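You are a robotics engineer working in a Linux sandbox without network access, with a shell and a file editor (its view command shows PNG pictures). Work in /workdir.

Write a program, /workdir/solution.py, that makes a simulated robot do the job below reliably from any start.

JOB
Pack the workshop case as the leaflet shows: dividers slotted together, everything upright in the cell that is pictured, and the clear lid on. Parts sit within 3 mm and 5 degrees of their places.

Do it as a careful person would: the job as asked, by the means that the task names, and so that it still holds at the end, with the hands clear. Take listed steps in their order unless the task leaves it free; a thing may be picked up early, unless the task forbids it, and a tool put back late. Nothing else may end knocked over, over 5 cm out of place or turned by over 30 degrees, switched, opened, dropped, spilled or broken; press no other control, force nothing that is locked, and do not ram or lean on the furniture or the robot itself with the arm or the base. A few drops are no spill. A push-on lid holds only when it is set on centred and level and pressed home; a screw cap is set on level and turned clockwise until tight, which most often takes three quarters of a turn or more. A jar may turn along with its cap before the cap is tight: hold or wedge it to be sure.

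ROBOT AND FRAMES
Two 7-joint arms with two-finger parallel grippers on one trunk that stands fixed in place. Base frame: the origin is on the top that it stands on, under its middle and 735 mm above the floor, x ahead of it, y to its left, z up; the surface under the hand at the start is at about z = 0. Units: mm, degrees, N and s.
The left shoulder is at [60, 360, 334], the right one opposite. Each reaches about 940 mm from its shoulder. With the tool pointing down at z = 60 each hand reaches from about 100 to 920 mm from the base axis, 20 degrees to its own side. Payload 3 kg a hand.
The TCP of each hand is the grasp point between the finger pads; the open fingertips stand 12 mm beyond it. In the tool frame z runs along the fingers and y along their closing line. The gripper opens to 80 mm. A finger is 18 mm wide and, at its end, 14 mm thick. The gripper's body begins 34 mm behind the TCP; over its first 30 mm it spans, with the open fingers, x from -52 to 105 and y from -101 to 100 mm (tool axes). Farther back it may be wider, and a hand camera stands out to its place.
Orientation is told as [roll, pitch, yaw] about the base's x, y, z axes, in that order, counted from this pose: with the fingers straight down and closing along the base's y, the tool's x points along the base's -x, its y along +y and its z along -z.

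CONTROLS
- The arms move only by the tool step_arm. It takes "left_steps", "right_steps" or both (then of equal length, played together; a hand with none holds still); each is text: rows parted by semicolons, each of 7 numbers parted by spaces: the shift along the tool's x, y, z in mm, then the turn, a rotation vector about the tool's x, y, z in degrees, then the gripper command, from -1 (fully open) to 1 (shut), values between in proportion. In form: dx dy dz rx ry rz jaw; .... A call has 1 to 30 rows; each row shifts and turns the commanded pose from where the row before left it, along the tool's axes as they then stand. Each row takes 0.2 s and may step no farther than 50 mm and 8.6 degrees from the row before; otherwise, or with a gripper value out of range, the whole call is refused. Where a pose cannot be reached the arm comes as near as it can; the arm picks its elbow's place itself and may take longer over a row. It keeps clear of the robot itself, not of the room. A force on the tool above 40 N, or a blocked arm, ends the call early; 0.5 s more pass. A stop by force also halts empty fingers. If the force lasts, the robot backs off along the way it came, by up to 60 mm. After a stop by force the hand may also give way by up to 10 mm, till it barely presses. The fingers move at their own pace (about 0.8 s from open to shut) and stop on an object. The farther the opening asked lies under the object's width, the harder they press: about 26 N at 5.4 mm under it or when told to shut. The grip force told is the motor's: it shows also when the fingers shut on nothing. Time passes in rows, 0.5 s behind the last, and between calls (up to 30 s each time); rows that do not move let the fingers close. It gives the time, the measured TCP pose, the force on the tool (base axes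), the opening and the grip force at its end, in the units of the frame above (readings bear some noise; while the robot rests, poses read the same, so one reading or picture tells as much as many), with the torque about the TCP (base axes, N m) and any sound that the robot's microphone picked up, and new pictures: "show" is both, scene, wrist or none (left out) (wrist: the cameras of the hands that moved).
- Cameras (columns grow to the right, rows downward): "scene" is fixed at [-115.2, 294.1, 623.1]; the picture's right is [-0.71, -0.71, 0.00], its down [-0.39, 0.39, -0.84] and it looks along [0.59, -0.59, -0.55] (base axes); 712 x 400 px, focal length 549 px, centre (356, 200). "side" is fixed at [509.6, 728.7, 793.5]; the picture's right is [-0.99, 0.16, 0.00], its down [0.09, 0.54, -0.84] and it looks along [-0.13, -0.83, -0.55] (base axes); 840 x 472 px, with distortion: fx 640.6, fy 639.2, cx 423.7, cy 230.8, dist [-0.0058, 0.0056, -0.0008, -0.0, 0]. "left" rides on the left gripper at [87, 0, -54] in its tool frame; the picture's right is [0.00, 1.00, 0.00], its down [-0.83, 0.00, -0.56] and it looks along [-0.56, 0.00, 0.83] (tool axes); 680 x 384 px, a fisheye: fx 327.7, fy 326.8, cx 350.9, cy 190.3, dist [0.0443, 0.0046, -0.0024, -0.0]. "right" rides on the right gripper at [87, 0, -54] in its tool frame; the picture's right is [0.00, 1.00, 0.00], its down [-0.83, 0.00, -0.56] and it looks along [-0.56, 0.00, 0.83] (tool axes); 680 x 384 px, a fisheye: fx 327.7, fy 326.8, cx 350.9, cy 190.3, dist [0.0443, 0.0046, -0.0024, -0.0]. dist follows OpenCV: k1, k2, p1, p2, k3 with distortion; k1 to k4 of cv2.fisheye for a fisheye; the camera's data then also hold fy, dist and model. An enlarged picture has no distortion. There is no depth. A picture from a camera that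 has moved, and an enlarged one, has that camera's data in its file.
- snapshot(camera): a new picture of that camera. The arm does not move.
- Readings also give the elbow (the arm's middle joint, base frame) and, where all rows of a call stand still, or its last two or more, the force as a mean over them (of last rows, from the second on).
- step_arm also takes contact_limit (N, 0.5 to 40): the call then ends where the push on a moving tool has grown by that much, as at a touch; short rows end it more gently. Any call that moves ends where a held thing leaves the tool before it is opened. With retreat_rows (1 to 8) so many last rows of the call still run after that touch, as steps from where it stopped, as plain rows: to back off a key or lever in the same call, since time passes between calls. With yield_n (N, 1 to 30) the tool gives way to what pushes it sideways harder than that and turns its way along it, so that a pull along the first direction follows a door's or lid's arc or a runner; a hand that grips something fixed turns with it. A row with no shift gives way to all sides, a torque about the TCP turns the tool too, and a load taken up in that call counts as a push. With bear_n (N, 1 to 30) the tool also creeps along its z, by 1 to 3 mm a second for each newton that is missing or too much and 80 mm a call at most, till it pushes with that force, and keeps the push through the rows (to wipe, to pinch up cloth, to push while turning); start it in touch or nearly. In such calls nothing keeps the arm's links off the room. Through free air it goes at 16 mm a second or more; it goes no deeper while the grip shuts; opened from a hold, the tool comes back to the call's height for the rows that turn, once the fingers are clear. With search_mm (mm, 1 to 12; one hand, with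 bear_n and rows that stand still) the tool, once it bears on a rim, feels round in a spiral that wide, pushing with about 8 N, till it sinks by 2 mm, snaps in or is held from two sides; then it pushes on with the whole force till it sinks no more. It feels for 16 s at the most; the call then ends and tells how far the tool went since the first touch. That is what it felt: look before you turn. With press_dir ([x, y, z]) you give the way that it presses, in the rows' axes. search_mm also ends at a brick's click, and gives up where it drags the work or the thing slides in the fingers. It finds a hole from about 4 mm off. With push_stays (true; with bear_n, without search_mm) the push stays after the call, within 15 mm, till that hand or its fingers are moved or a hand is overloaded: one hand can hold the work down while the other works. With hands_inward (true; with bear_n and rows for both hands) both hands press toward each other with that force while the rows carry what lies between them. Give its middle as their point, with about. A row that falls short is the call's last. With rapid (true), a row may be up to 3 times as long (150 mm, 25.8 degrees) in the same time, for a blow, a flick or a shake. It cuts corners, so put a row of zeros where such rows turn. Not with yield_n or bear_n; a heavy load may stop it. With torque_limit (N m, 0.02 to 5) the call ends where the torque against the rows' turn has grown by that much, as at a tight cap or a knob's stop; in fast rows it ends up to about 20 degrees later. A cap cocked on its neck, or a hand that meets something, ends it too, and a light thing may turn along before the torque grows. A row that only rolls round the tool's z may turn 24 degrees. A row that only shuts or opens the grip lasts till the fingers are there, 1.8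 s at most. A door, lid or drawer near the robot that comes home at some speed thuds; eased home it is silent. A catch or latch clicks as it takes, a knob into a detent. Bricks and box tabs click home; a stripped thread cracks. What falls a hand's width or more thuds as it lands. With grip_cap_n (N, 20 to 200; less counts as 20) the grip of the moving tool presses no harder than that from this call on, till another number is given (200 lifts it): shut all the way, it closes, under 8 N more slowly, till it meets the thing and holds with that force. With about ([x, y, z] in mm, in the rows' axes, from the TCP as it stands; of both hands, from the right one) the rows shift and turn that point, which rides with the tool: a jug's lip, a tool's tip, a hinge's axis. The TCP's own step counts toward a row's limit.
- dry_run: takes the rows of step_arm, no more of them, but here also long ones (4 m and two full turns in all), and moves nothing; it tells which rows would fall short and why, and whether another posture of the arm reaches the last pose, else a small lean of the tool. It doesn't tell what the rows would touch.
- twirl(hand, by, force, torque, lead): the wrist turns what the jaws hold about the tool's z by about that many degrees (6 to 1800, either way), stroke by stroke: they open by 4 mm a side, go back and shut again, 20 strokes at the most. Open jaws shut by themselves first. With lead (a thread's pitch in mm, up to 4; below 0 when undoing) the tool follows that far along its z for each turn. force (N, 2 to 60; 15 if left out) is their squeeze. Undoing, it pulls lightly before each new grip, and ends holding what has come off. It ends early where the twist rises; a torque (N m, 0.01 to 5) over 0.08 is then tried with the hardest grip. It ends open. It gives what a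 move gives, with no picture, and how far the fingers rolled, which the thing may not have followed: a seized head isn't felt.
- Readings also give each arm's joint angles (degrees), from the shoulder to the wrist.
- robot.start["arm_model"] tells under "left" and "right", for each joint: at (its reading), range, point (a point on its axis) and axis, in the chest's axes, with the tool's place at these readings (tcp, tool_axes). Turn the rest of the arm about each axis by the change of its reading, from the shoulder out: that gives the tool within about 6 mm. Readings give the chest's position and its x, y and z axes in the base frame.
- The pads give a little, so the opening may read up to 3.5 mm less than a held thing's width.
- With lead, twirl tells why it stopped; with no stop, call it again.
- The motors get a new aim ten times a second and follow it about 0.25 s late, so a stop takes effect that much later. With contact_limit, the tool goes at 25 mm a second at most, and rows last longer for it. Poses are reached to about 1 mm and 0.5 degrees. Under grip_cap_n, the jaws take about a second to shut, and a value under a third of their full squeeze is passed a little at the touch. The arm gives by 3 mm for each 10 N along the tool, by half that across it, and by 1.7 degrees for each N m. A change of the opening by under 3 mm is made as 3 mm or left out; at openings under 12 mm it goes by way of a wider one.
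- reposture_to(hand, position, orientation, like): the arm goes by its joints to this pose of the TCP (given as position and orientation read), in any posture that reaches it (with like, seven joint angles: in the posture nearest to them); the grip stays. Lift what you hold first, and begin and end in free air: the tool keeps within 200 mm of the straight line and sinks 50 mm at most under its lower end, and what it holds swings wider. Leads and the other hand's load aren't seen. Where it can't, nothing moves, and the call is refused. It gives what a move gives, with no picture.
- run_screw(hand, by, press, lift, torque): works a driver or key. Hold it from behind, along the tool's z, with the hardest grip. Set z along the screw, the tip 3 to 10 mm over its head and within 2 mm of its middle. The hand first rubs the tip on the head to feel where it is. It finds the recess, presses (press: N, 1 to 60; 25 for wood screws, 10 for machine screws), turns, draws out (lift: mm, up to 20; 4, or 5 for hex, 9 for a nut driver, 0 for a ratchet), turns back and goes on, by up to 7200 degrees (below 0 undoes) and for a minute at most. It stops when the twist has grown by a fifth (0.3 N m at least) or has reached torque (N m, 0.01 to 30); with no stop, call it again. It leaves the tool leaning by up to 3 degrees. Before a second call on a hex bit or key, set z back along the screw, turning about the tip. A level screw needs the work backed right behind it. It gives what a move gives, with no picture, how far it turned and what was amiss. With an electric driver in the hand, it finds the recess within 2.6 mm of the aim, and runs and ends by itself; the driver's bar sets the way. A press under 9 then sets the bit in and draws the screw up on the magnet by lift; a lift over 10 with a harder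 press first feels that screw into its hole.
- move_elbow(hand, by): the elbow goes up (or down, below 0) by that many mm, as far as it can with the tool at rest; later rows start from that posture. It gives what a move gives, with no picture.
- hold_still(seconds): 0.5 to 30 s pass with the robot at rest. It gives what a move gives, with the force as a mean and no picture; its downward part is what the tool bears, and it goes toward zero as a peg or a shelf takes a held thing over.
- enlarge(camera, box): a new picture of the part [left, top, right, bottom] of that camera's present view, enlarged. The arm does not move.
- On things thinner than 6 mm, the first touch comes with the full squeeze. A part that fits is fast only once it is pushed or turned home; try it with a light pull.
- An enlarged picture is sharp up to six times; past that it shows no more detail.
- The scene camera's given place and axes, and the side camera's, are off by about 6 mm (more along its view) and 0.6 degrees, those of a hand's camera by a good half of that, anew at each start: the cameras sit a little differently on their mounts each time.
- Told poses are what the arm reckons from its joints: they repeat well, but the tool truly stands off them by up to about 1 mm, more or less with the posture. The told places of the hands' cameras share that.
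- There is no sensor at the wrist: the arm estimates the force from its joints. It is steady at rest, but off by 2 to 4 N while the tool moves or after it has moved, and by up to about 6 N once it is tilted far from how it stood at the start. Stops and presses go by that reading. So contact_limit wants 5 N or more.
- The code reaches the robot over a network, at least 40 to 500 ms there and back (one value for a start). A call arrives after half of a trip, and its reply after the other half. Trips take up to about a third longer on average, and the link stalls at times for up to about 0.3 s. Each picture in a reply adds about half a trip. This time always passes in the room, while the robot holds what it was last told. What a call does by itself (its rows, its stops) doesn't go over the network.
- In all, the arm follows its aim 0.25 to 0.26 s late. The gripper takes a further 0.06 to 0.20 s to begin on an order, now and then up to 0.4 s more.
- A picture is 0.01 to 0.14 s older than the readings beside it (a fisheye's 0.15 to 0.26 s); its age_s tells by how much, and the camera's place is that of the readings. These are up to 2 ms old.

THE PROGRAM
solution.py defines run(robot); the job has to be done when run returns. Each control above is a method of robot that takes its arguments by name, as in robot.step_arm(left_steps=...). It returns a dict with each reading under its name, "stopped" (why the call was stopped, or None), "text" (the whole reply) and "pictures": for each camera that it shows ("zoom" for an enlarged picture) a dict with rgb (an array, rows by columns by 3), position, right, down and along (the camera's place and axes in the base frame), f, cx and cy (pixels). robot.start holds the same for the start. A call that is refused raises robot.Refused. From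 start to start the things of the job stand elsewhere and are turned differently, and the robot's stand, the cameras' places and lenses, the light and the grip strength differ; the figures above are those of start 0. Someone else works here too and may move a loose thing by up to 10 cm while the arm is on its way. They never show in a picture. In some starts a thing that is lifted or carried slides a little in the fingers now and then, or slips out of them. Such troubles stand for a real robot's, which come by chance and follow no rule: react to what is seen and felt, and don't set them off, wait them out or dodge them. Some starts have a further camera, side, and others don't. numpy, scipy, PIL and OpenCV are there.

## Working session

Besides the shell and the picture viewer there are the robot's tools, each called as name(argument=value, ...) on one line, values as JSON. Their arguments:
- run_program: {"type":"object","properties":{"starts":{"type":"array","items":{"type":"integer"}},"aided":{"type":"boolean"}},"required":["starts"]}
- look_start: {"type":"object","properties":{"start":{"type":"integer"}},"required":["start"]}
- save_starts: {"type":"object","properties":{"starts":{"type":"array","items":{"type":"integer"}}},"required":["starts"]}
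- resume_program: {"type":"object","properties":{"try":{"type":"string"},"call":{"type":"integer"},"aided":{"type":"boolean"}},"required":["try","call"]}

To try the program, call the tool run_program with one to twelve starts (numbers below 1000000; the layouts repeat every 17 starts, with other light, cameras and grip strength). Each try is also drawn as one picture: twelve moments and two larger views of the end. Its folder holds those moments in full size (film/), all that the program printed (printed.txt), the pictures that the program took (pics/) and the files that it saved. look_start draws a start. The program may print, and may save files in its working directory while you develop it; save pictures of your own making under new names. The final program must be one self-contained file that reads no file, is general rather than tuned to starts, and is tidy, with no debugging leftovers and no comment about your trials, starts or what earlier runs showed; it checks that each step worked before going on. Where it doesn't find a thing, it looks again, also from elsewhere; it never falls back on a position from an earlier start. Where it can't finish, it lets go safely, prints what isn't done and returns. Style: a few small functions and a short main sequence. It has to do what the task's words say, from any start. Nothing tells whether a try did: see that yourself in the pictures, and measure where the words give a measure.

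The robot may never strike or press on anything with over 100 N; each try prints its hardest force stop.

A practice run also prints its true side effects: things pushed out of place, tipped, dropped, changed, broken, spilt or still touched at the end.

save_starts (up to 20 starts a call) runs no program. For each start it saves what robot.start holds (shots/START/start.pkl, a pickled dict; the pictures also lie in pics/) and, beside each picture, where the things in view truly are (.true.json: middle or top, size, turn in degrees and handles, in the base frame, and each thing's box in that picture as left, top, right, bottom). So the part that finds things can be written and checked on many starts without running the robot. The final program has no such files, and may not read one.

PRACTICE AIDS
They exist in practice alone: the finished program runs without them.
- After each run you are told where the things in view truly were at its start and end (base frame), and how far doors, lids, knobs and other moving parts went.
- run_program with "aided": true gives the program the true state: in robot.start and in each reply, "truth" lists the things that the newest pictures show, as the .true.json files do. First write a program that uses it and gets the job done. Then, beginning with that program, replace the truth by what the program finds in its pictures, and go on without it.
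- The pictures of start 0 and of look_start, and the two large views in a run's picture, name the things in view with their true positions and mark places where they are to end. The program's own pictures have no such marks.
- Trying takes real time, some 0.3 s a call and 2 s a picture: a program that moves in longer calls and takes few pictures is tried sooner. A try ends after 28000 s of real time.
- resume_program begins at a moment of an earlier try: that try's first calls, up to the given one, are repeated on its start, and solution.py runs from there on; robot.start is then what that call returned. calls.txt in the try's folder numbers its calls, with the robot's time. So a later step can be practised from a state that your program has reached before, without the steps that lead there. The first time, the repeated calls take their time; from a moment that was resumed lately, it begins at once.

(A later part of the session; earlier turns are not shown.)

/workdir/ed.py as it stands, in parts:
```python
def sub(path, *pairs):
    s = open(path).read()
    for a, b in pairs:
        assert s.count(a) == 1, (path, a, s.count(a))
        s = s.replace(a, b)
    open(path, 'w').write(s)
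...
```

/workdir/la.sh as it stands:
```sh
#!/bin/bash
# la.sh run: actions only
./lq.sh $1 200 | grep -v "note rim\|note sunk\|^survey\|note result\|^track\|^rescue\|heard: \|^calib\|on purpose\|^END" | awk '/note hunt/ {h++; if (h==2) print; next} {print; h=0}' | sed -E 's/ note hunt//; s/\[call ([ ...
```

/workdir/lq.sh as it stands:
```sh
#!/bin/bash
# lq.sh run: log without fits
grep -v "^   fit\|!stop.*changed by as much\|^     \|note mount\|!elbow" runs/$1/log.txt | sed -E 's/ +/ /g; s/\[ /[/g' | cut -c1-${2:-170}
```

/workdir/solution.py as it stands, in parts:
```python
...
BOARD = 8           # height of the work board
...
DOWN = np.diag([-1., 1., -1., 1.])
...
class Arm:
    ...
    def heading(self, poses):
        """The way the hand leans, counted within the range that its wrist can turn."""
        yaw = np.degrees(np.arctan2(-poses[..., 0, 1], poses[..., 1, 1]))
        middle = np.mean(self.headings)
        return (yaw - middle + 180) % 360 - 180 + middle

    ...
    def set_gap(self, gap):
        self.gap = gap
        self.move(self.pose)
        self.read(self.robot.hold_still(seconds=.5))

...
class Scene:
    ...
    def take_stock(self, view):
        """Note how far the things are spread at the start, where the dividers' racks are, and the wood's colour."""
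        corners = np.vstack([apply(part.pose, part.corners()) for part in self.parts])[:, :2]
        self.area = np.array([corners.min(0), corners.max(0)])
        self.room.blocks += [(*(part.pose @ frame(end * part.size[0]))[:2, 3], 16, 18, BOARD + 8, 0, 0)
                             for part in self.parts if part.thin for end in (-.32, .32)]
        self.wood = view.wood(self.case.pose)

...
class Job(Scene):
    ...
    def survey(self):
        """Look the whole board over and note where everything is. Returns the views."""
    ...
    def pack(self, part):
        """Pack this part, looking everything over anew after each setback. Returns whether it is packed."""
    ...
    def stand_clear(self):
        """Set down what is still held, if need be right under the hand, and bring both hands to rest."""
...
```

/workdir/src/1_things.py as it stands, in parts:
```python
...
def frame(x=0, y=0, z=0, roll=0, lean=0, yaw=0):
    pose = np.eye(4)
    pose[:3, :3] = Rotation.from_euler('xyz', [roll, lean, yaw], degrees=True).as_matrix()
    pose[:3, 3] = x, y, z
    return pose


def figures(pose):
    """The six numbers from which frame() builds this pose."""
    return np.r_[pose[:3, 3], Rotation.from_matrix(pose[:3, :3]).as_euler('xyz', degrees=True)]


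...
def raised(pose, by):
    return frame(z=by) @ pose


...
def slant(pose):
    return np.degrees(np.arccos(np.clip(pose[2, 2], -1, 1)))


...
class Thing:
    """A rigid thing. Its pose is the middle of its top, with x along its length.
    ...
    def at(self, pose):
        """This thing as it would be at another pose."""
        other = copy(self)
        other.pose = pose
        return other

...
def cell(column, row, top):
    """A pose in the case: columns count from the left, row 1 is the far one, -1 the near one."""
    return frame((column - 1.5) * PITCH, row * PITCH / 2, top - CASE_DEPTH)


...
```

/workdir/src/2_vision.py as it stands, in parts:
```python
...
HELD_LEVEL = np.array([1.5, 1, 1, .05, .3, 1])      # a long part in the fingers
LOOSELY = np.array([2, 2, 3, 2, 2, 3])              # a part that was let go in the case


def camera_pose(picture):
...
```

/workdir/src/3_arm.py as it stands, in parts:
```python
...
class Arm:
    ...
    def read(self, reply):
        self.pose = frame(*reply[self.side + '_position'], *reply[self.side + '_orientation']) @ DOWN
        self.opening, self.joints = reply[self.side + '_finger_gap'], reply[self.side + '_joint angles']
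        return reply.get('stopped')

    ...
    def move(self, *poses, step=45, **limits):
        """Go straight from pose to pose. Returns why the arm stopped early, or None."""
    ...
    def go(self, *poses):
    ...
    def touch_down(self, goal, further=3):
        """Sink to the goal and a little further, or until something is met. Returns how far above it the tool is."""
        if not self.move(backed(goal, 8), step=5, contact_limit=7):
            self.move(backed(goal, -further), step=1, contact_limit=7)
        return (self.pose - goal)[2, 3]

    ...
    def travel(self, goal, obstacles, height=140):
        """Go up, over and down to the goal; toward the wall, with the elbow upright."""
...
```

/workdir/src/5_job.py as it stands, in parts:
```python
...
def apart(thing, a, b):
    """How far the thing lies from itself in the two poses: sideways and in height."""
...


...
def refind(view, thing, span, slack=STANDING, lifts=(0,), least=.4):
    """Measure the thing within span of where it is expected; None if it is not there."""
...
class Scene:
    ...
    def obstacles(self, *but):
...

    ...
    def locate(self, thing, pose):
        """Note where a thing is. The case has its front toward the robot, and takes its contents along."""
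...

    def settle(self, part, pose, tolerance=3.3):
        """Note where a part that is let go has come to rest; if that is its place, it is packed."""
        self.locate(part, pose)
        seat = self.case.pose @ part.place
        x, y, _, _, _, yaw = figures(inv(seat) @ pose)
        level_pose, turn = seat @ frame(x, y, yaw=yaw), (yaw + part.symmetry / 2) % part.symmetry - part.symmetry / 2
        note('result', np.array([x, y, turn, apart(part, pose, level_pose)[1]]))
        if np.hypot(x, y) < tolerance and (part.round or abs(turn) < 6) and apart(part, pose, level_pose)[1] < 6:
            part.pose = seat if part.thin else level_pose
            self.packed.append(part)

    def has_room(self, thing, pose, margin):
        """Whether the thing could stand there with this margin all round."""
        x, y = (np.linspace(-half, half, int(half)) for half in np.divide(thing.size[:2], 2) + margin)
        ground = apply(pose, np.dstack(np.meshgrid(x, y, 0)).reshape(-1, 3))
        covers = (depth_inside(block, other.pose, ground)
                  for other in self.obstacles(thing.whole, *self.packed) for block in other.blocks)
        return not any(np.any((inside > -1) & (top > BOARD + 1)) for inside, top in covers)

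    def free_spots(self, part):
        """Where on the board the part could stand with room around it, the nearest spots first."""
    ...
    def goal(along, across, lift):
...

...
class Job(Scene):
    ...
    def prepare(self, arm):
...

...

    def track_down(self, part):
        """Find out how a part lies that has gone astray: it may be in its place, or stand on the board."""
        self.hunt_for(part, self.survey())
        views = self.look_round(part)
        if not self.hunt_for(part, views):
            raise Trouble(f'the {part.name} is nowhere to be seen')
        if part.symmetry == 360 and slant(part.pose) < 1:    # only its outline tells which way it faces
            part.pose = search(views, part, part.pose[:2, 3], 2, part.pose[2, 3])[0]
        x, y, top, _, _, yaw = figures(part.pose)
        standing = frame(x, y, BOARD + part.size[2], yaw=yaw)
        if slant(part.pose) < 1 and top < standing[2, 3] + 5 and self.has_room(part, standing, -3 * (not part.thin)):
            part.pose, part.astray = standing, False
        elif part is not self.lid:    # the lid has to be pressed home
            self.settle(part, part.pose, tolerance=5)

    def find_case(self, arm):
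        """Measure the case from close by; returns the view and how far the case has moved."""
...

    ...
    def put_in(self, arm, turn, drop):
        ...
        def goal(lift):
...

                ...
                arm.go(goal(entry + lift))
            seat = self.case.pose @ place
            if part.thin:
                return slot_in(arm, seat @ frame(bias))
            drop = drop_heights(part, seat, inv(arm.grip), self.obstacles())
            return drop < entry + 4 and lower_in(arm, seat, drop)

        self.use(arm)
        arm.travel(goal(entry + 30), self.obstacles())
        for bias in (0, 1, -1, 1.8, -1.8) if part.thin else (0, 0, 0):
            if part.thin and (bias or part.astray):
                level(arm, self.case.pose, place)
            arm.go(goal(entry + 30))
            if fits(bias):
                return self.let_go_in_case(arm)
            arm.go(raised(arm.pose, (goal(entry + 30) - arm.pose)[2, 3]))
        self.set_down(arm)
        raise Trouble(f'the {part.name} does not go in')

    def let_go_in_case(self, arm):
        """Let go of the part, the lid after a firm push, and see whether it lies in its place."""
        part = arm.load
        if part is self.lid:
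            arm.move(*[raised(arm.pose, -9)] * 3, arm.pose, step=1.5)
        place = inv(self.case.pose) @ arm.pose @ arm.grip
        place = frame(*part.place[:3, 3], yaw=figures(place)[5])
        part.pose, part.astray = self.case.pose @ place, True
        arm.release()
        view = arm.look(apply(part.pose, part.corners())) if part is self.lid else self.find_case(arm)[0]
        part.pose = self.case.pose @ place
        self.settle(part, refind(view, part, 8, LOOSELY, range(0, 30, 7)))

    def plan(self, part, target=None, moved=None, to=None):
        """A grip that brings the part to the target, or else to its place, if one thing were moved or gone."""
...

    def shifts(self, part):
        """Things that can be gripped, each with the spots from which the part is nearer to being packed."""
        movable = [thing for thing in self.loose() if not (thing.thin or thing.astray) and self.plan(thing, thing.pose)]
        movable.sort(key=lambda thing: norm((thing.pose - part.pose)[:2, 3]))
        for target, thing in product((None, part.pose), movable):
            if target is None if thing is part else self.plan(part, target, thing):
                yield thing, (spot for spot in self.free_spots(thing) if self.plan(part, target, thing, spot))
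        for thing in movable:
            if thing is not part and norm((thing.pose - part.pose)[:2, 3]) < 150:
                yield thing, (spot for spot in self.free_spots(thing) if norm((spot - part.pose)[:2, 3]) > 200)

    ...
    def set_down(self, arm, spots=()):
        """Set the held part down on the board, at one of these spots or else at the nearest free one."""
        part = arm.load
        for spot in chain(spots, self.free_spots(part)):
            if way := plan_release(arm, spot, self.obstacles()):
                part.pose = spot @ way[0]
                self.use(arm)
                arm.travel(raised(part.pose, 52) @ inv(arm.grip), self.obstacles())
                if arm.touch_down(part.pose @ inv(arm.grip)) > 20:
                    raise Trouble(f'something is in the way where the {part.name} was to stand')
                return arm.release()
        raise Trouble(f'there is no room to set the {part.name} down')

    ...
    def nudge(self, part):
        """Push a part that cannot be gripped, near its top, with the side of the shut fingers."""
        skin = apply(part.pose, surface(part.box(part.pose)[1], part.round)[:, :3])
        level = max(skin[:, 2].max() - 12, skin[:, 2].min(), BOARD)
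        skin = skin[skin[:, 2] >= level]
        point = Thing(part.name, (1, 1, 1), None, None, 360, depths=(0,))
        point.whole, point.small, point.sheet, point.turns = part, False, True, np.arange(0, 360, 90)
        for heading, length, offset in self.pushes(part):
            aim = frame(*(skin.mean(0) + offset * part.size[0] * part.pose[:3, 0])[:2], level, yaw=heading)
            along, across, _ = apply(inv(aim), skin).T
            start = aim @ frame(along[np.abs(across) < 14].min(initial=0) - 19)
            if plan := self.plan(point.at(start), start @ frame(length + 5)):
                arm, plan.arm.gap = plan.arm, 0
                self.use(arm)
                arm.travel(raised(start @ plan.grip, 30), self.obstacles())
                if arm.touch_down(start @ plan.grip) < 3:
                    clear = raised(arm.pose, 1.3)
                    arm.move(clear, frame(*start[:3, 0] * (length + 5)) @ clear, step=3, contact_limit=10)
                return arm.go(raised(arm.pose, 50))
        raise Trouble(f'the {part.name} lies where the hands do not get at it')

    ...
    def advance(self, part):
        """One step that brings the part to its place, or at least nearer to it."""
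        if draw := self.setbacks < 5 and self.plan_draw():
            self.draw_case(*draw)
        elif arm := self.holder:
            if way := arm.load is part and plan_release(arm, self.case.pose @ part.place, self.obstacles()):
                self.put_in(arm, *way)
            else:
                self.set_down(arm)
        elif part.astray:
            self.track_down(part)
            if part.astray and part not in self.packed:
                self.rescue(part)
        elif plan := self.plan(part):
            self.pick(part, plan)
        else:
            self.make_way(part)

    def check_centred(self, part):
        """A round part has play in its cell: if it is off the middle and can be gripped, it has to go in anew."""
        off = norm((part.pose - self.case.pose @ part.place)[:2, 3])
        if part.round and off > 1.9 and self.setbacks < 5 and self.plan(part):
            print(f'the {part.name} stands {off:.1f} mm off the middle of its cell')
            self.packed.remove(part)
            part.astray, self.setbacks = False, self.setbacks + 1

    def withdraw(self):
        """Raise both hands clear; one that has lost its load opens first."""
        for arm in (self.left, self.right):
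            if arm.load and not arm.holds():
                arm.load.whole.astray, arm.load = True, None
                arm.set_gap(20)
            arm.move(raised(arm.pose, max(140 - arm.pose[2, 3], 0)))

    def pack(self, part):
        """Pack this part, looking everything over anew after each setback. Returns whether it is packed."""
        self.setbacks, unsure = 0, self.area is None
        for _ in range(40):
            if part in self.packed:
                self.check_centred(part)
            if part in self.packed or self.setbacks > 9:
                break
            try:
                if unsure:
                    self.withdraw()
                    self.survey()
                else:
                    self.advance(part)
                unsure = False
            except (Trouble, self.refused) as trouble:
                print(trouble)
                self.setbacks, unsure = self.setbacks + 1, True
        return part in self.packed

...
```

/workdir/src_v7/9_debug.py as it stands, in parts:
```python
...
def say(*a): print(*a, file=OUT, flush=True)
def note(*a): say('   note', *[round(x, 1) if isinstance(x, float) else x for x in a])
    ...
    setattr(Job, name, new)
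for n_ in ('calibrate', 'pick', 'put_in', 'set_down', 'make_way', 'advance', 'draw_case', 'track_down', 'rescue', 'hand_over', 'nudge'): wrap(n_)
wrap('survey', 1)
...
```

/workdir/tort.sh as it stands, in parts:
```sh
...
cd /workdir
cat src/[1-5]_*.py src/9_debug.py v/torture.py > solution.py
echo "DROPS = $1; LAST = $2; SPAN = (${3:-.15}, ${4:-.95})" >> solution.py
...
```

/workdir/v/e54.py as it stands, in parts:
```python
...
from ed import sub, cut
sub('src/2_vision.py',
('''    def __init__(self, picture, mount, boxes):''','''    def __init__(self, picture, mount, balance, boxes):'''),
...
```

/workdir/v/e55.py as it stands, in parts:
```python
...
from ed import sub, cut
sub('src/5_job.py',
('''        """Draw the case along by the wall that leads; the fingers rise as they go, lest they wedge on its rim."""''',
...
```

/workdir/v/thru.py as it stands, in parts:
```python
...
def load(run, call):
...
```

```bash
cd /workdir && rm -rf src_v8 && cp -r src src_v8 && cat ed.py && cat mk.sh && cat tort.sh && cat v/tcase.py | head -40 && cat > /tmp/e1.py <<'EOF'
import sys; sys.path.insert(0, '.')
from ed import sub, cut
J = 'src/5_job.py'
s = open(J).read()
a = s.index("    def settle(self, part, pose, tolerance=3.3):"); b = s.index("    def has_room(")
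s = s[:a] + s[b:]
a = s.index("    def check_centred(self, part):"); b = s.index("    def withdraw(self):")
s = s[:a] + s[b:]
open(J, 'w').write(s)
sub(J,
("""    def track_down(self, part):
""", '''    def settle(self, part, pose, tolerance=3.3):
        """Note where a part that is let go has come to rest; if that is its place, it is packed."""
        self.locate(part, pose)
        seat = self.case.pose @ part.place
        x, y, _, _, _, yaw = figures(inv(seat) @ pose)
        level_pose, turn = seat @ frame(x, y, yaw=yaw), (yaw + part.symmetry / 2) % part.symmetry - part.symmetry / 2
        note('result', np.array([x, y, turn, apart(part, pose, level_pose)[1]]))
        if (np.hypot(x, y) < tolerance and (part.round or abs(turn) < 6) and apart(part, pose, level_pose)[1] < 6
                and not self.plan_rub(part)):
            part.pose = seat if part.thin else level_pose
            self.packed.append(part)

    def track_down(self, part):
'''),
("""        arm.travel(goal(entry + 30), self.obstacles())
        for bias""", """        arm.travel(goal(entry + 30), self.obstacles())
        if part is self.lid and not self.ready_for_lid(arm):
            return self.set_down(arm)
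        for bias"""),
("""    def let_go_in_case(self, arm):
""", '''    def ready_for_lid(self, arm):
        """Look through the lid whether the upper roll, which its cell hardly holds, still lies flat."""
        roll, view = self.parts[-2], self.find_case(arm)[0]
        pose = refind(view, roll, 4, LOOSELY, least=.5)
        if pose is not None and apart(roll, pose, roll.pose)[1] > 3.2:
            self.packed.remove(roll)
            self.settle(roll, pose)
        return roll in self.packed

    def let_go_in_case(self, arm):
'''),
("""    def shifts(self, part):
""", '''    def plan_touch(self, part, start, end):
        """How the fingertips get to the start and from there to the end, to move the part without a grip."""
        point = Thing(part.name, (1, 1, 1), None, None, 360, depths=(0,))
        point.whole, point.small, point.sheet, point.turns = part, False, True, np.arange(0, 360, 90)
        return self.plan(point.at(start), end)

    def plan_rub(self, part):
        """How to get at the top of a round part that is off the middle of its cell or hangs on its edge; or None."""
        off, high = apart(part, part.pose, self.case.pose @ part.place)
        if part.round and (off > 1.9 or high > 3.2) and off < 8 and high < 12 and self.setbacks < 5:
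            return self.plan_touch(part, frame(*part.pose[:3, 3]), frame(*part.pose[:3, 3]))

    def rub(self, part, plan):
        """Press the fingertips lightly on a part that lies askew, and slide its foot to the middle of its cell."""
        print(f'the {part.name} lies askew in its cell')
        arm, self.setbacks = plan.arm, self.setbacks + 1
        self.prepare(arm)
        arm.gap = 14
        arm.travel(raised(frame(*part.pose[:3, 3]) @ plan.grip, 50), self.obstacles())
        self.locate(part, refind(self.find_case(arm)[0], part, 8, ASKEW))
        x, y, *_ = (self.case.pose @ part.place - part.pose) @ (0, 0, -part.size[2], 1)
        touch = arm.touch_down(frame(*part.pose[:3, 3]) @ plan.grip)
        note('rub', np.array([x, y, touch, slant(part.pose)]))
        arm.move(frame(x, y, -1) @ arm.pose, step=.5)
        arm.go(raised(arm.pose, 50))
        self.settle(part, refind(self.find_case(arm)[0], part, 8, LOOSELY))

    def shifts(self, part):
'''),
("""        point = Thing(part.name, (1, 1, 1), None, None, 360, depths=(0,))
        point.whole, point.small, point.sheet, point.turns = part, False, True, np.arange(0, 360, 90)
        for heading,""", """        for heading,"""),
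("self.plan(point.at(start), start @ frame(length + 5))", "self.plan_touch(part, start, start @ frame(length + 5))"),
("""        elif part.astray:
            self.track_down(part)
            if part.astray and part not in self.packed:
""", """        elif plan := self.plan_rub(part):
            self.rub(part, plan)
        elif part.astray:
            self.track_down(part)
            if part.astray and part not in self.packed and not self.plan_rub(part):
"""),
("""            if part in self.packed:
                self.check_centred(part)
""", ""),
("""                    self.advance(part)
""", """                    self.advance(next(other for other in self.parts if other not in self.packed))
"""))
sub('src/2_vision.py', ("""# a part that was let go in the case
""", """# a part that was let go in the case
ASKEW = np.array([3, 3, 4, 6, 6, 3])                # a part that may hang on the edge of its cell
"""))
sub('src/9_debug.py', ("'hand_over', 'nudge')", "'hand_over', 'nudge', 'rub')"))
EOF
python3 /tmp/e1.py && diff -r src src_v8 | head -150
```

```text
def sub(path, *pairs):
    s = open(path).read()
    for a, b in pairs:
        assert s.count(a) == 1, (path, a, s.count(a))
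        s = s.replace(a, b)
    open(path, 'w').write(s)
def cut(path, start, end, new):
    s = open(path).read(); assert s.count(start) == 1, (start, s.count(start))
    a = s.index(start); b = s.index(end, a)
    open(path, 'w').write(s[:a] + new + s[b:])
#!/bin/bash
cd /workdir
if [ "$1" = final ]; then cat src/[1-5]_*.py | grep -v "^ *note(" > solution.py; else cat src/[1-5]_*.py src/9_debug.py > solution.py; fi
python3 -m py_compile solution.py; wc -l solution.py
#!/bin/bash
# usage: tort.sh 'DROPS dict' LAST [lo hi]
cd /workdir
cat src/[1-5]_*.py src/9_debug.py v/torture.py > solution.py
echo "DROPS = $1; LAST = $2; SPAN = (${3:-.15}, ${4:-.95})" >> solution.py
python3 -m py_compile solution.py; wc -l solution.py

# displace the case first with the program's own means, then pack the first parts
def _run(robot):
    job = Job(robot)
    job.survey()
    x, y = job.case.pose[:2, 3]
    key = int(abs(robot.start['left_position'][0] * 10) + abs(robot.start['right_position'][1] * 10)) if 0 else int(time.time() * 1000)
    rng = np.random.default_rng(key)
    side = rng.choice([-28, 22, 22]); turn = rng.choice([-5, 4, -4]); back = 22 if x < 270 else 40
    say('DISPLACE', side, turn, back)
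    for move in (frame(y=-back, yaw=turn), frame(side)):
        job.case_move = lambda: move
        draw = job.plan_draw()
        say('   displace', figures(move), draw and draw[0].side)
        try:
            if draw: job.draw_case(*draw)
        except Trouble as t:
            say('   displace trouble', t); job.withdraw(); job.survey()
    del job.case_move
    job.withdraw(); job.survey()
    for part in job.parts[:LAST]:
        if not job.pack(part): break
    job.stand_clear()
    print('packed', len(job.packed))
_dc = Job.draw_case
def draw_case(s, arm, start, end, goal):
    before = s.case.pose
    try: _dc(s, arm, start, end, goal)
    finally: say('   DRAWN', arm.side, 'lean %.0f' % figures(start @ DOWN)[4], 'from', figures(before)[[0, 1, 5]], 'asked', figures(inv(before) @ goal)[[0, 1, 5]], 'got', figures(inv(before) @ s.case.pose)[[0, 1, 5]])
Job.draw_case = draw_case
diff -r src/2_vision.py src_v8/2_vision.py
11d10
< ASKEW = np.array([3, 3, 4, 6, 6, 3])                # a part that may hang on the edge of its cell
diff -r src/5_job.py src_v8/5_job.py
111a112,122
>     def settle(self, part, pose, tolerance=3.3):
>         """Note where a part that is let go has come to rest; if that is its place, it is packed."""
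>         self.locate(part, pose)
>         seat = self.case.pose @ part.place
>         x, y, _, _, _, yaw = figures(inv(seat) @ pose)
>         level_pose, turn = seat @ frame(x, y, yaw=yaw), (yaw + part.symmetry / 2) % part.symmetry - part.symmetry / 2
>         note('result', np.array([x, y, turn, apart(part, pose, level_pose)[1]]))
>         if np.hypot(x, y) < tolerance and (part.round or abs(turn) < 6) and apart(part, pose, level_pose)[1] < 6:
>             part.pose = seat if part.thin else level_pose
>             self.packed.append(part)
> 
257,268d267
<     def settle(self, part, pose, tolerance=3.3):
<         """Note where a part that is let go has come to rest; if that is its place, it is packed."""
<         self.locate(part, pose)
<         seat = self.case.pose @ part.place
<         x, y, _, _, _, yaw = figures(inv(seat) @ pose)
<         level_pose, turn = seat @ frame(x, y, yaw=yaw), (yaw + part.symmetry / 2) % part.symmetry - part.symmetry / 2
<         note('result', np.array([x, y, turn, apart(part, pose, level_pose)[1]]))
<         if (np.hypot(x, y) < tolerance and (part.round or abs(turn) < 6) and apart(part, pose, level_pose)[1] < 6
<                 and not self.plan_rub(part)):
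<             part.pose = seat if part.thin else level_pose
<             self.packed.append(part)
< 
418,419d416
<         if part is self.lid and not self.ready_for_lid(arm):
<             return self.set_down(arm)
430,438d426
<     def ready_for_lid(self, arm):
<         """Look through the lid whether the upper roll, which its cell hardly holds, still lies flat."""
<         roll, view = self.parts[-2], self.find_case(arm)[0]
<         pose = refind(view, roll, 4, LOOSELY, least=.5)
<         if pose is not None and apart(roll, pose, roll.pose)[1] > 3.2:
<             self.packed.remove(roll)
<             self.settle(roll, pose)
<         return roll in self.packed
< 
463,489d450
<     def plan_touch(self, part, start, end):
<         """How the fingertips get to the start and from there to the end, to move the part without a grip."""
<         point = Thing(part.name, (1, 1, 1), None, None, 360, depths=(0,))
<         point.whole, point.small, point.sheet, point.turns = part, False, True, np.arange(0, 360, 90)
<         return self.plan(point.at(start), end)
< 
<     def plan_rub(self, part):
<         """How to get at the top of a round part that is off the middle of its cell or hangs on its edge; or None."""
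<         off, high = apart(part, part.pose, self.case.pose @ part.place)
<         if part.round and (off > 1.9 or high > 3.2) and off < 8 and high < 12 and self.setbacks < 5:
<             return self.plan_touch(part, frame(*part.pose[:3, 3]), frame(*part.pose[:3, 3]))
< 
<     def rub(self, part, plan):
<         """Press the fingertips lightly on a part that lies askew, and slide its foot to the middle of its cell."""
<         print(f'the {part.name} lies askew in its cell')
<         arm, self.setbacks = plan.arm, self.setbacks + 1
<         self.prepare(arm)
<         arm.gap = 14
<         arm.travel(raised(frame(*part.pose[:3, 3]) @ plan.grip, 50), self.obstacles())
<         self.locate(part, refind(self.find_case(arm)[0], part, 8, ASKEW))
<         x, y, *_ = (self.case.pose @ part.place - part.pose) @ (0, 0, -part.size[2], 1)
<         touch = arm.touch_down(frame(*part.pose[:3, 3]) @ plan.grip)
<         note('rub', np.array([x, y, touch, slant(part.pose)]))
<         arm.move(frame(x, y, -1) @ arm.pose, step=.5)
<         arm.go(raised(arm.pose, 50))
<         self.settle(part, refind(self.find_case(arm)[0], part, 8, LOOSELY))
< 
562a524,525
>         point = Thing(part.name, (1, 1, 1), None, None, 360, depths=(0,))
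>         point.whole, point.small, point.sheet, point.turns = part, False, True, np.arange(0, 360, 90)
567c530
<             if plan := self.plan_touch(part, start, start @ frame(length + 5)):
---
>             if plan := self.plan(point.at(start), start @ frame(length + 5)):
601,602d563
<         elif plan := self.plan_rub(part):
<             self.rub(part, plan)
605c566
<             if part.astray and part not in self.packed and not self.plan_rub(part):
---
>             if part.astray and part not in self.packed:
611a573,580
>     def check_centred(self, part):
>         """A round part has play in its cell: if it is off the middle and can be gripped, it has to go in anew."""
>         off = norm((part.pose - self.case.pose @ part.place)[:2, 3])
>         if part.round and off > 1.9 and self.setbacks < 5 and self.plan(part):
>             print(f'the {part.name} stands {off:.1f} mm off the middle of its cell')
>             self.packed.remove(part)
>             part.astray, self.setbacks = False, self.setbacks + 1
> 
623a593,594
>             if part in self.packed:
>                 self.check_centred(part)
631c602
<                     self.advance(next(other for other in self.parts if other not in self.packed))
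---
>                     self.advance(part)
diff -r src/9_debug.py src_v8/9_debug.py
68c68
< for n_ in ('calibrate', 'pick', 'put_in', 'set_down', 'make_way', 'advance', 'draw_case', 'track_down', 'rescue', 'hand_over', 'nudge', 'rub'): wrap(n_)
---
> for n_ in ('calibrate', 'pick', 'put_in', 'set_down', 'make_way', 'advance', 'draw_case', 'track_down', 'rescue', 'hand_over', 'nudge'): wrap(n_)
```

```bash
cd /workdir && cat > v/t613.py <<'EOF'

# harness: go on from the moment of try 055_start613 at which the left hand has shut on the lid
def setup(robot, packed):
    start = dict(robot.start)
    start['pictures'] = {side: robot.snapshot(camera=side)['pictures'][side] for side in ('left', 'right')}
    robot.start = start
    job = Job(robot)
    at = [(343, -197, 1), (397, -146, 1), (396, -96, 1), (262, -148, 1), (437, -541, -89), (273, -625, -89), (187, -544, -89), (438, -623, -89),
          (355, -624, -89), (272, -543, -89), (354, -542, -89), (171, -96, -89), (188, -626, -89), (410, -365, -89)]
    for p, (x, y, yaw) in zip(job.parts, at): p.pose = frame(x, y, BOARD + p.size[2], yaw=yaw)
    job.case.pose = frame(273.6, -363.7, 42, yaw=-89); job.leaflet.pose = frame(550, -365, 0, yaw=1)
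    class V:
        def wood(s, pose): return None
    job.take_stock(V())
    job.packed = job.parts[:packed]
    for p in job.packed: p.pose = job.case.pose @ p.place; p.astray = True
    if job.left.pose[1, 3] < 0:
        job.left.set_gap(26); job.left.go(raised(job.left.pose, 60))
    job.withdraw()
    job.prepare(job.right)
    job.leaflet.pose = None
    views = job.survey(); job.wood = views[1].wood(job.case.pose)
    return job
def _run(robot):
    job = setup(robot, 13)
    job.pack(job.lid)
    job.stand_clear()
    print('packed', len(job.packed))
EOF
cat src/[1-5]_*.py src/9_debug.py v/t613.py > solution.py && python3 -m py_compile solution.py && cat > v/rubplan.py <<'EOF'
import sys, pickle, time
exec(''.join(open(f'src/{n}.py').read() for n in ('1_things', '2_vision', '3_arm', '4_plan', '5_job')))
note = lambda *a: None
class R:
    start = pickle.load(open('shots/0/start.pkl', 'rb')); Refused = KeyError
for cx, cy, yaw in ((307, -370, -90), (272, -363, -89), (265, -363, -86), (287, -369, -93), (298, -374, -89), (285, -375, -89), (330, -400, -95)):
    out = []
    for k in (8, 10, 11, 12):
        job = Job(R); job.case.pose = frame(cx, cy, 42, yaw=yaw); job.packed = job.parts[:k]; job.leaflet.pose = frame(550, -370, 0)
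        for p in job.parts[:k + 1]: p.pose = job.case.pose @ p.place
        job.lid.pose = frame(max(410, cx + 140), -365, 65, yaw=-89)
        p = job.parts[k]; seat = p.pose; res = []
        for dx, dy, dz in ((2, 1.5, 0), (-2, 1.5, 0), (-2, -1.5, 0), (2, -1.5, 0)) + (((0, 1, 3), (3, 0, 3)) if k == 12 else ()):
            p.pose = seat @ frame(dx, dy, dz, roll=7 * (dz > 0)); plan = job.plan_rub(p)
            res.append(plan and '%s%.0f/%.0f' % (plan.arm.side[0], plan.arm.heading(frame(*p.pose[:3, 3]) @ plan.grip), figures(plan.grip @ DOWN)[4]))
        out.append('%s %s' % (p.name[:5], ' '.join(map(str, res))))
    print((cx, cy), ' | '.join(out))
EOF
python3 v/rubplan.py
```

```text
(307, -370) pin t r0/24 r0/20 r0/24 r0/24 | red r r0/24 r0/24 r0/24 r0/24 | magne r0/20 r0/20 r0/20 r0/20 | green r0/24 r0/24 r0/24 r0/24 r0/24 r0/24
(272, -363) pin t r0/32 r0/32 r0/32 r0/32 | red r None None None None | magne r0/28 r0/28 r0/32 r0/32 | green r0/32 r0/32 r0/32 r0/32 r0/32 r0/32
(265, -363) pin t r0/36 r0/32 r0/36 r0/36 | red r None None None None | magne r0/32 r0/32 r0/32 r0/32 | green r0/32 r0/36 r0/36 r0/36 r0/36 r0/36
(287, -369) pin t r0/24 r0/24 r0/28 r0/28 | red r r0/28 r0/28 None None | magne r0/28 r0/28 r0/28 r0/28 | green r0/28 r0/28 r0/28 r0/28 r0/28 r0/28
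(298, -374) pin t r0/24 r0/24 r0/24 r0/24 | red r r0/24 r0/24 r0/28 r0/28 | magne r0/20 r0/24 r0/24 r0/24 | green r0/24 r0/24 r0/28 r0/28 r0/24 r0/24
(285, -375) pin t r0/28 r0/28 r0/28 r0/28 | red r r0/28 r0/28 r0/28 r0/28 | magne r0/24 r0/24 r0/28 r0/24 | green r0/28 r0/28 r0/28 r0/28 r0/28 r0/28
(330, -400) pin t r0/16 r0/16 r0/16 r0/16 | red r r0/16 r0/16 r0/20 r0/20 | magne r0/16 r0/16 r0/16 r0/16 | green r0/16 r0/16 r0/20 r0/16 r0/16 r0/16
```

resume_program(try="055_start613", call=841, aided=false)

```text
start 613: the program ran to its end; ended at 1791 s after 159 calls; force stops 0; side effects: none; picture: runs/061_start613/film.png
truly, at the start (base frame, mm): workshop case middle [250.0, -363.0, 25.0], turned -89.0 degrees; long divider middle [343.0, -197.0, 22.0], turned 1.0 degrees; short divider middle [397.0, -146.0, 22.0], turned 1.0 degrees; short divider middle [396.0, -96.0, 22.0], turned 1.0 degrees; short divider middle [262.0, -148.0, 22.0], turned 1.0 degrees; pink note cube middle [437.0, -541.0, 31.0], turned -89.0 degrees; yellow note cube middle [273.0, -625.0, 31.0], turned -89.0 degrees; green note cube middle [187.0, -544.0, 31.0], turned -89.0 degrees; blue note cube middle [438.0, -623.0, 31.0], turned -89.0 degrees; pin tub middle [355.0, -624.0, 31.0], turned -89.0 degrees; timer middle [272.0, -543.0, 28.0], turned -89.0 degrees; magnet tub middle [171.0, -96.0, 31.0], turned -89.0 degrees; red sticker roll middle [354.0, -542.0, 19.0], turned -89.0 degrees; green sticker roll middle [188.0, -626.0, 19.0], turned -89.0 degrees; clear lid middle [410.0, -361.0, 37.0], turned -89.0 degrees; blue ink cartridge middle [487.0, 15.0, 60.0], turned -90.0 degrees
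truly, at the end (base frame, mm): workshop case middle [273.0, -363.0, 25.0], turned -89.0 degrees; long divider middle [273.0, -363.0, 28.0], turned -89.0 degrees; short divider middle [272.0, -307.0, 28.0], turned 1.0 degrees; short divider middle [274.0, -419.0, 28.0], turned 1.0 degrees; short divider middle [273.0, -363.0, 28.0], turned 1.0 degrees; pink note cube middle [300.0, -278.0, 37.0], turned -89.0 degrees; yellow note cube middle [300.0, -334.0, 37.0], turned -178.0 degrees; green note cube middle [301.0, -391.0, 37.0], turned -89.0 degrees; blue note cube middle [303.0, -446.0, 37.0], turned 91.0 degrees; pin tub middle [243.0, -279.0, 37.0], turned -119.0 degrees; timer middle [243.0, -335.0, 34.0], turned -89.0 degrees; magnet tub middle [246.0, -448.0, 37.0], turned -88.0 degrees; red sticker roll middle [246.0, -390.0, 25.0], turned -79.0 degrees; green sticker roll middle [247.0, -390.0, 50.0], turned -128.0 degrees; clear lid middle [395.0, 241.0, 52.0], turned 89.0 degrees; red barrel middle [487.0, 265.0, 55.0], turned -90.0 degrees
there is no room to set the lid down
there is no room to set the lid down
there is no room to set the lid down
there is no room to set the lid down
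there is no room to set the lid down
there is no room to set the lid down
there is no room to set the lid down
there is no room to set the lid down
there is no room to set the lid down
there is no room to set the lid down
there is no room to set the lid down
packed 12
```

```bash
cd /workdir && grep -n "roll" runs/061_start613/log.txt | head; ./la.sh 061_start613 | head -30
```

```text
25:   fit 48 green roll [ 244.72 -389.2    59.94    6.1     0.12  -89.68] d [-2.42  0.8   1.95  6.16  0.18  0.  ] sup 0.89 score 0.23 
30:     leaflet [ 527. -373.    5.]; case [ 274.  -363.3  -88.8]; lid [ 409.3 -365.6   89.7] ASTRAY ['green roll']
34:     leaflet [ 527. -373.    5.]; case [ 274.2 -363.2  -88.9]; lid [ 409.3 -365.6   89.7] ASTRAY ['green roll']
38:     leaflet [ 527. -373.    5.]; case [ 274.  -363.   -88.8]; lid [ 409.3 -365.6   89.7] ASTRAY ['green roll']
42:     leaflet [ 527. -373.    5.]; case [ 274.  -363.1  -88.8]; lid [ 409.3 -365.6   89.7] ASTRAY ['green roll']
46:     leaflet [ 527. -373.    5.]; case [ 274.  -363.4  -88.9]; lid [ 409.3 -365.6   89.7] ASTRAY ['green roll']
50:     leaflet [ 527. -373.    5.]; case [ 274.  -363.1  -88.9]; lid [ 409.3 -365.6   89.7] ASTRAY ['green roll']
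54:     leaflet [ 527. -373.    5.]; case [ 273.8 -363.2  -88.8]; lid [ 409.3 -365.6   89.7] ASTRAY ['green roll']
58:     leaflet [ 527. -373.    5.]; case [ 274.2 -363.1  -88.9]; lid [ 409.3 -365.6   89.7] ASTRAY ['green roll']
62:     leaflet [ 527. -373.    5.]; case [ 273.9 -363.   -88.8]; lid [ 409.3 -365.6   89.7] ASTRAY ['green roll']
 note balance right [1.0 1.0 0.9]
pick @26 lid left yaw -269 lean 20 off [0. 0. -3.6] gap 26
 note balance left [1.1 0.9 0.8]
put_in @45 left lid gap 14.1 yaw -269 drop 0.0
set_down @48 left lid gap 14.1
 TROUBLE call 48 there is no room to set the lid down
set_down @60 left lid gap 14.1
 TROUBLE call 60 there is no room to set the lid down
set_down @71 left lid gap 14.1
 TROUBLE call 71 there is no room to set the lid down
set_down @82 left lid gap 14.1
 TROUBLE call 82 there is no room to set the lid down
set_down @93 left lid gap 14.1
 TROUBLE call 93 there is no room to set the lid down
set_down @104 left lid gap 14.1
 TROUBLE call 104 there is no room to set the lid down
set_down @115 left lid gap 14.1
 TROUBLE call 115 there is no room to set the lid down
set_down @126 left lid gap 14.1
 TROUBLE call 126 there is no room to set the lid down
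set_down @137 left lid gap 14.1
 TROUBLE call 137 there is no room to set the lid down
set_down @148 left lid gap 14.1
 TROUBLE call 148 there is no room to set the lid down
set_down @150 left lid gap 14.1
```

```bash
cd /workdir && grep -h -m1 "leaflet \[" runs/044_start341/log.txt runs/044_start358/log.txt runs/048_start426/log.txt | cut -c1-90; cat > /tmp/e2.py <<'EOF'
import sys; sys.path.insert(0, '.')
from ed import sub
sub('src/5_job.py',
("""            return self.set_down(arm)
""", """            return self.set_down(arm, [part.pose])
"""),
('''"""Set the held part down on the board, at one of these spots or else at the nearest free one."""''',
 '''"""Set the held part down at one of these spots, or else at the nearest free one, or where it was taken."""'''),
("chain(spots, self.free_spots(part)):", "chain(spots, self.free_spots(part), [part.pose]):"))
EOF
python3 /tmp/e2.py; cat src/[1-5]_*.py src/9_debug.py v/t613.py > solution.py && python3 -m py_compile solution.py
```

```text
     leaflet [ 525.  -372.     5.5]; case [ 250.2 -363.4  -89. ]; long div [ 343.5 -196.8 
     leaflet [ 525.  -374.     5.5]; case [ 249.8 -363.1  -89.5]; long div [ 342.6 -197.  
     leaflet [ 524.  -373.     5.5]; case [ 249.  -363.2  -89.3]; long div [ 341.5 -197.1 
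```

resume_program(try="055_start613", call=841, aided=false)

```text
start 613: the program ran to its end; ended at 1712 s after 99 calls; force stops 0; side effects: none; picture: runs/062_start613/film.png
truly, at the start (base frame, mm): workshop case middle [250.0, -363.0, 25.0], turned -89.0 degrees; long divider middle [343.0, -197.0, 22.0], turned 1.0 degrees; short divider middle [397.0, -146.0, 22.0], turned 1.0 degrees; short divider middle [396.0, -96.0, 22.0], turned 1.0 degrees; short divider middle [262.0, -148.0, 22.0], turned 1.0 degrees; pink note cube middle [437.0, -541.0, 31.0], turned -89.0 degrees; yellow note cube middle [273.0, -625.0, 31.0], turned -89.0 degrees; green note cube middle [187.0, -544.0, 31.0], turned -89.0 degrees; blue note cube middle [438.0, -623.0, 31.0], turned -89.0 degrees; pin tub middle [355.0, -624.0, 31.0], turned -89.0 degrees; timer middle [272.0, -543.0, 28.0], turned -89.0 degrees; magnet tub middle [171.0, -96.0, 31.0], turned -89.0 degrees; red sticker roll middle [354.0, -542.0, 19.0], turned -89.0 degrees; green sticker roll middle [188.0, -626.0, 19.0], turned -89.0 degrees; clear lid middle [410.0, -361.0, 37.0], turned -89.0 degrees; blue ink cartridge middle [487.0, 15.0, 60.0], turned -90.0 degrees
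truly, at the end (base frame, mm): workshop case middle [273.0, -363.0, 25.0], turned -89.0 degrees; long divider middle [273.0, -363.0, 28.0], turned -89.0 degrees; short divider middle [272.0, -307.0, 28.0], turned 1.0 degrees; short divider middle [274.0, -420.0, 28.0], turned 1.0 degrees; short divider middle [273.0, -363.0, 28.0], turned 1.0 degrees; pink note cube middle [300.0, -278.0, 37.0], turned -89.0 degrees; yellow note cube middle [300.0, -334.0, 37.0], turned -178.0 degrees; green note cube middle [301.0, -391.0, 37.0], turned -89.0 degrees; blue note cube middle [303.0, -446.0, 37.0], turned 91.0 degrees; pin tub middle [243.0, -279.0, 37.0], turned -119.0 degrees; timer middle [243.0, -335.0, 34.0], turned -89.0 degrees; magnet tub middle [246.0, -448.0, 37.0], turned -88.0 degrees; red sticker roll middle [246.0, -390.0, 25.0], turned -79.0 degrees; green sticker roll middle [246.0, -391.0, 47.0], turned -128.0 degrees; clear lid middle [273.0, -363.0, 63.0], turned -89.0 degrees; red barrel middle [487.0, 265.0, 55.0], turned -90.0 degrees
the green roll lies askew in its cell
packed 14
```

```bash
cd /workdir && ./lq.sh 062_start613 | head -40; grep "fit.*roll" runs/062_start613/log.txt | cut -c1-170
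```

```text
calibrate [call 8 t 1549] right None gap 80.0
 note balance right [1.03 1.01 0.94]
survey [call 17 t 1566]
pick [call 26 t 1580] lid left yaw -269 lean 20 off [0. 0. -3.65] twist 0 gap 26
calibrate [call 27 t 1593] left None gap 26.0
 note balance left [1.15 0.96 0.88]
put_in [call 45 t 1625] left lid gap 14.1 yaw -269 drop 0.0
 note result [-2.38 1.01 -0.05 4.1 ]
set_down [call 48 t 1628] left lid gap 14.1
rub [call 54 t 1640] green roll
 note rub [-4. -2.12 0.81 8.03]
 note result [-0.57 0.57 -0.26 0.64]
pick [call 64 t 1662] lid left yaw -270 lean 20 off [0. 0. -3.65] twist 0 gap 26
put_in [call 74 t 1681] left lid gap 14.1 yaw -269 drop 0.0
 note left [-0.54 -0.49 -0.61 0.01 -0.11 -0.18] 0.0
 note result [0.29 0.43 -0.01 1.09]
END t 1711.9 calls 99 real 162
   fit 48 green roll [ 244.7  -389.24   59.6     6.24   -0.05  -89.39] d [-2.38  1.01  1.38  6.2   0.04 -0.05] sup 0.88 score 0.23 
   fit 58 green roll [ 246.72 -390.38   60.65    7.95    1.14  -89.26] d [ 1.16  2.11  0.83  1.71  1.19 -0.  ] sup 0.94 score 0.00 
   fit 64 green roll [ 246.48 -391.57   57.15    6.32    0.99  -89.28] d [ 1.26 -0.74 -3.41 -1.63 -0.15  0.  ] sup 0.54 score 0.00 
   fit 64 green roll [ 246.35 -391.59   57.89   -0.52   -0.11  -89.26] d [ 0.23  0.63 -2.76 -0.52 -0.11 -0.  ] sup 0.87 score 0.65 
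   fit 77 green roll [ 244.31 -390.81   57.89    0.13   -0.45  -89.81] d [-0.21 -0.06 -0.33  0.19 -0.36  0.  ] sup 0.96 score 0.23 
```

```bash
cd /workdir && cat > /tmp/e3.py <<'EOF'
import sys; sys.path.insert(0, '.')
from ed import sub
sub('src/5_job.py',
("""        arm.go(raised(arm.pose, 50))
        self.settle(part, refind(self.find_case(arm)[0], part, 8, LOOSELY))
""", """        arm.go(raised(arm.pose, 50))
        view, part.pose = self.find_case(arm)[0], self.case.pose @ part.place
        self.settle(part, refind(view, part, 8, LOOSELY))
"""))
EOF
python3 /tmp/e3.py; cat > v/task.py <<'EOF'

# let the round parts go off the middle of their cells
_lg = Job.let_go_in_case; RNG = np.random.default_rng(int(time.time() * 1000)); DONE = set()
def let_go_in_case(s, arm):
    part = arm.load
    if part.round and part.name not in DONE:
        DONE.add(part.name); a = RNG.uniform(0, 2 * np.pi)
        d = RNG.uniform(3.3, 5) * np.array([np.cos(a), np.sin(a)]) if part.name == 'green roll' else RNG.choice([-1.9, 1.9], 2)
        say('   SHIFT', part.name, d)
        arm.move(frame(*s.case.pose[:2, :2] @ d) @ arm.pose, step=1)
    return _lg(s, arm)
Job.let_go_in_case = let_go_in_case
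EOF
cat src/[1-5]_*.py src/9_debug.py v/task.py > solution.py && python3 -m py_compile solution.py
```

```text
(no output)
```

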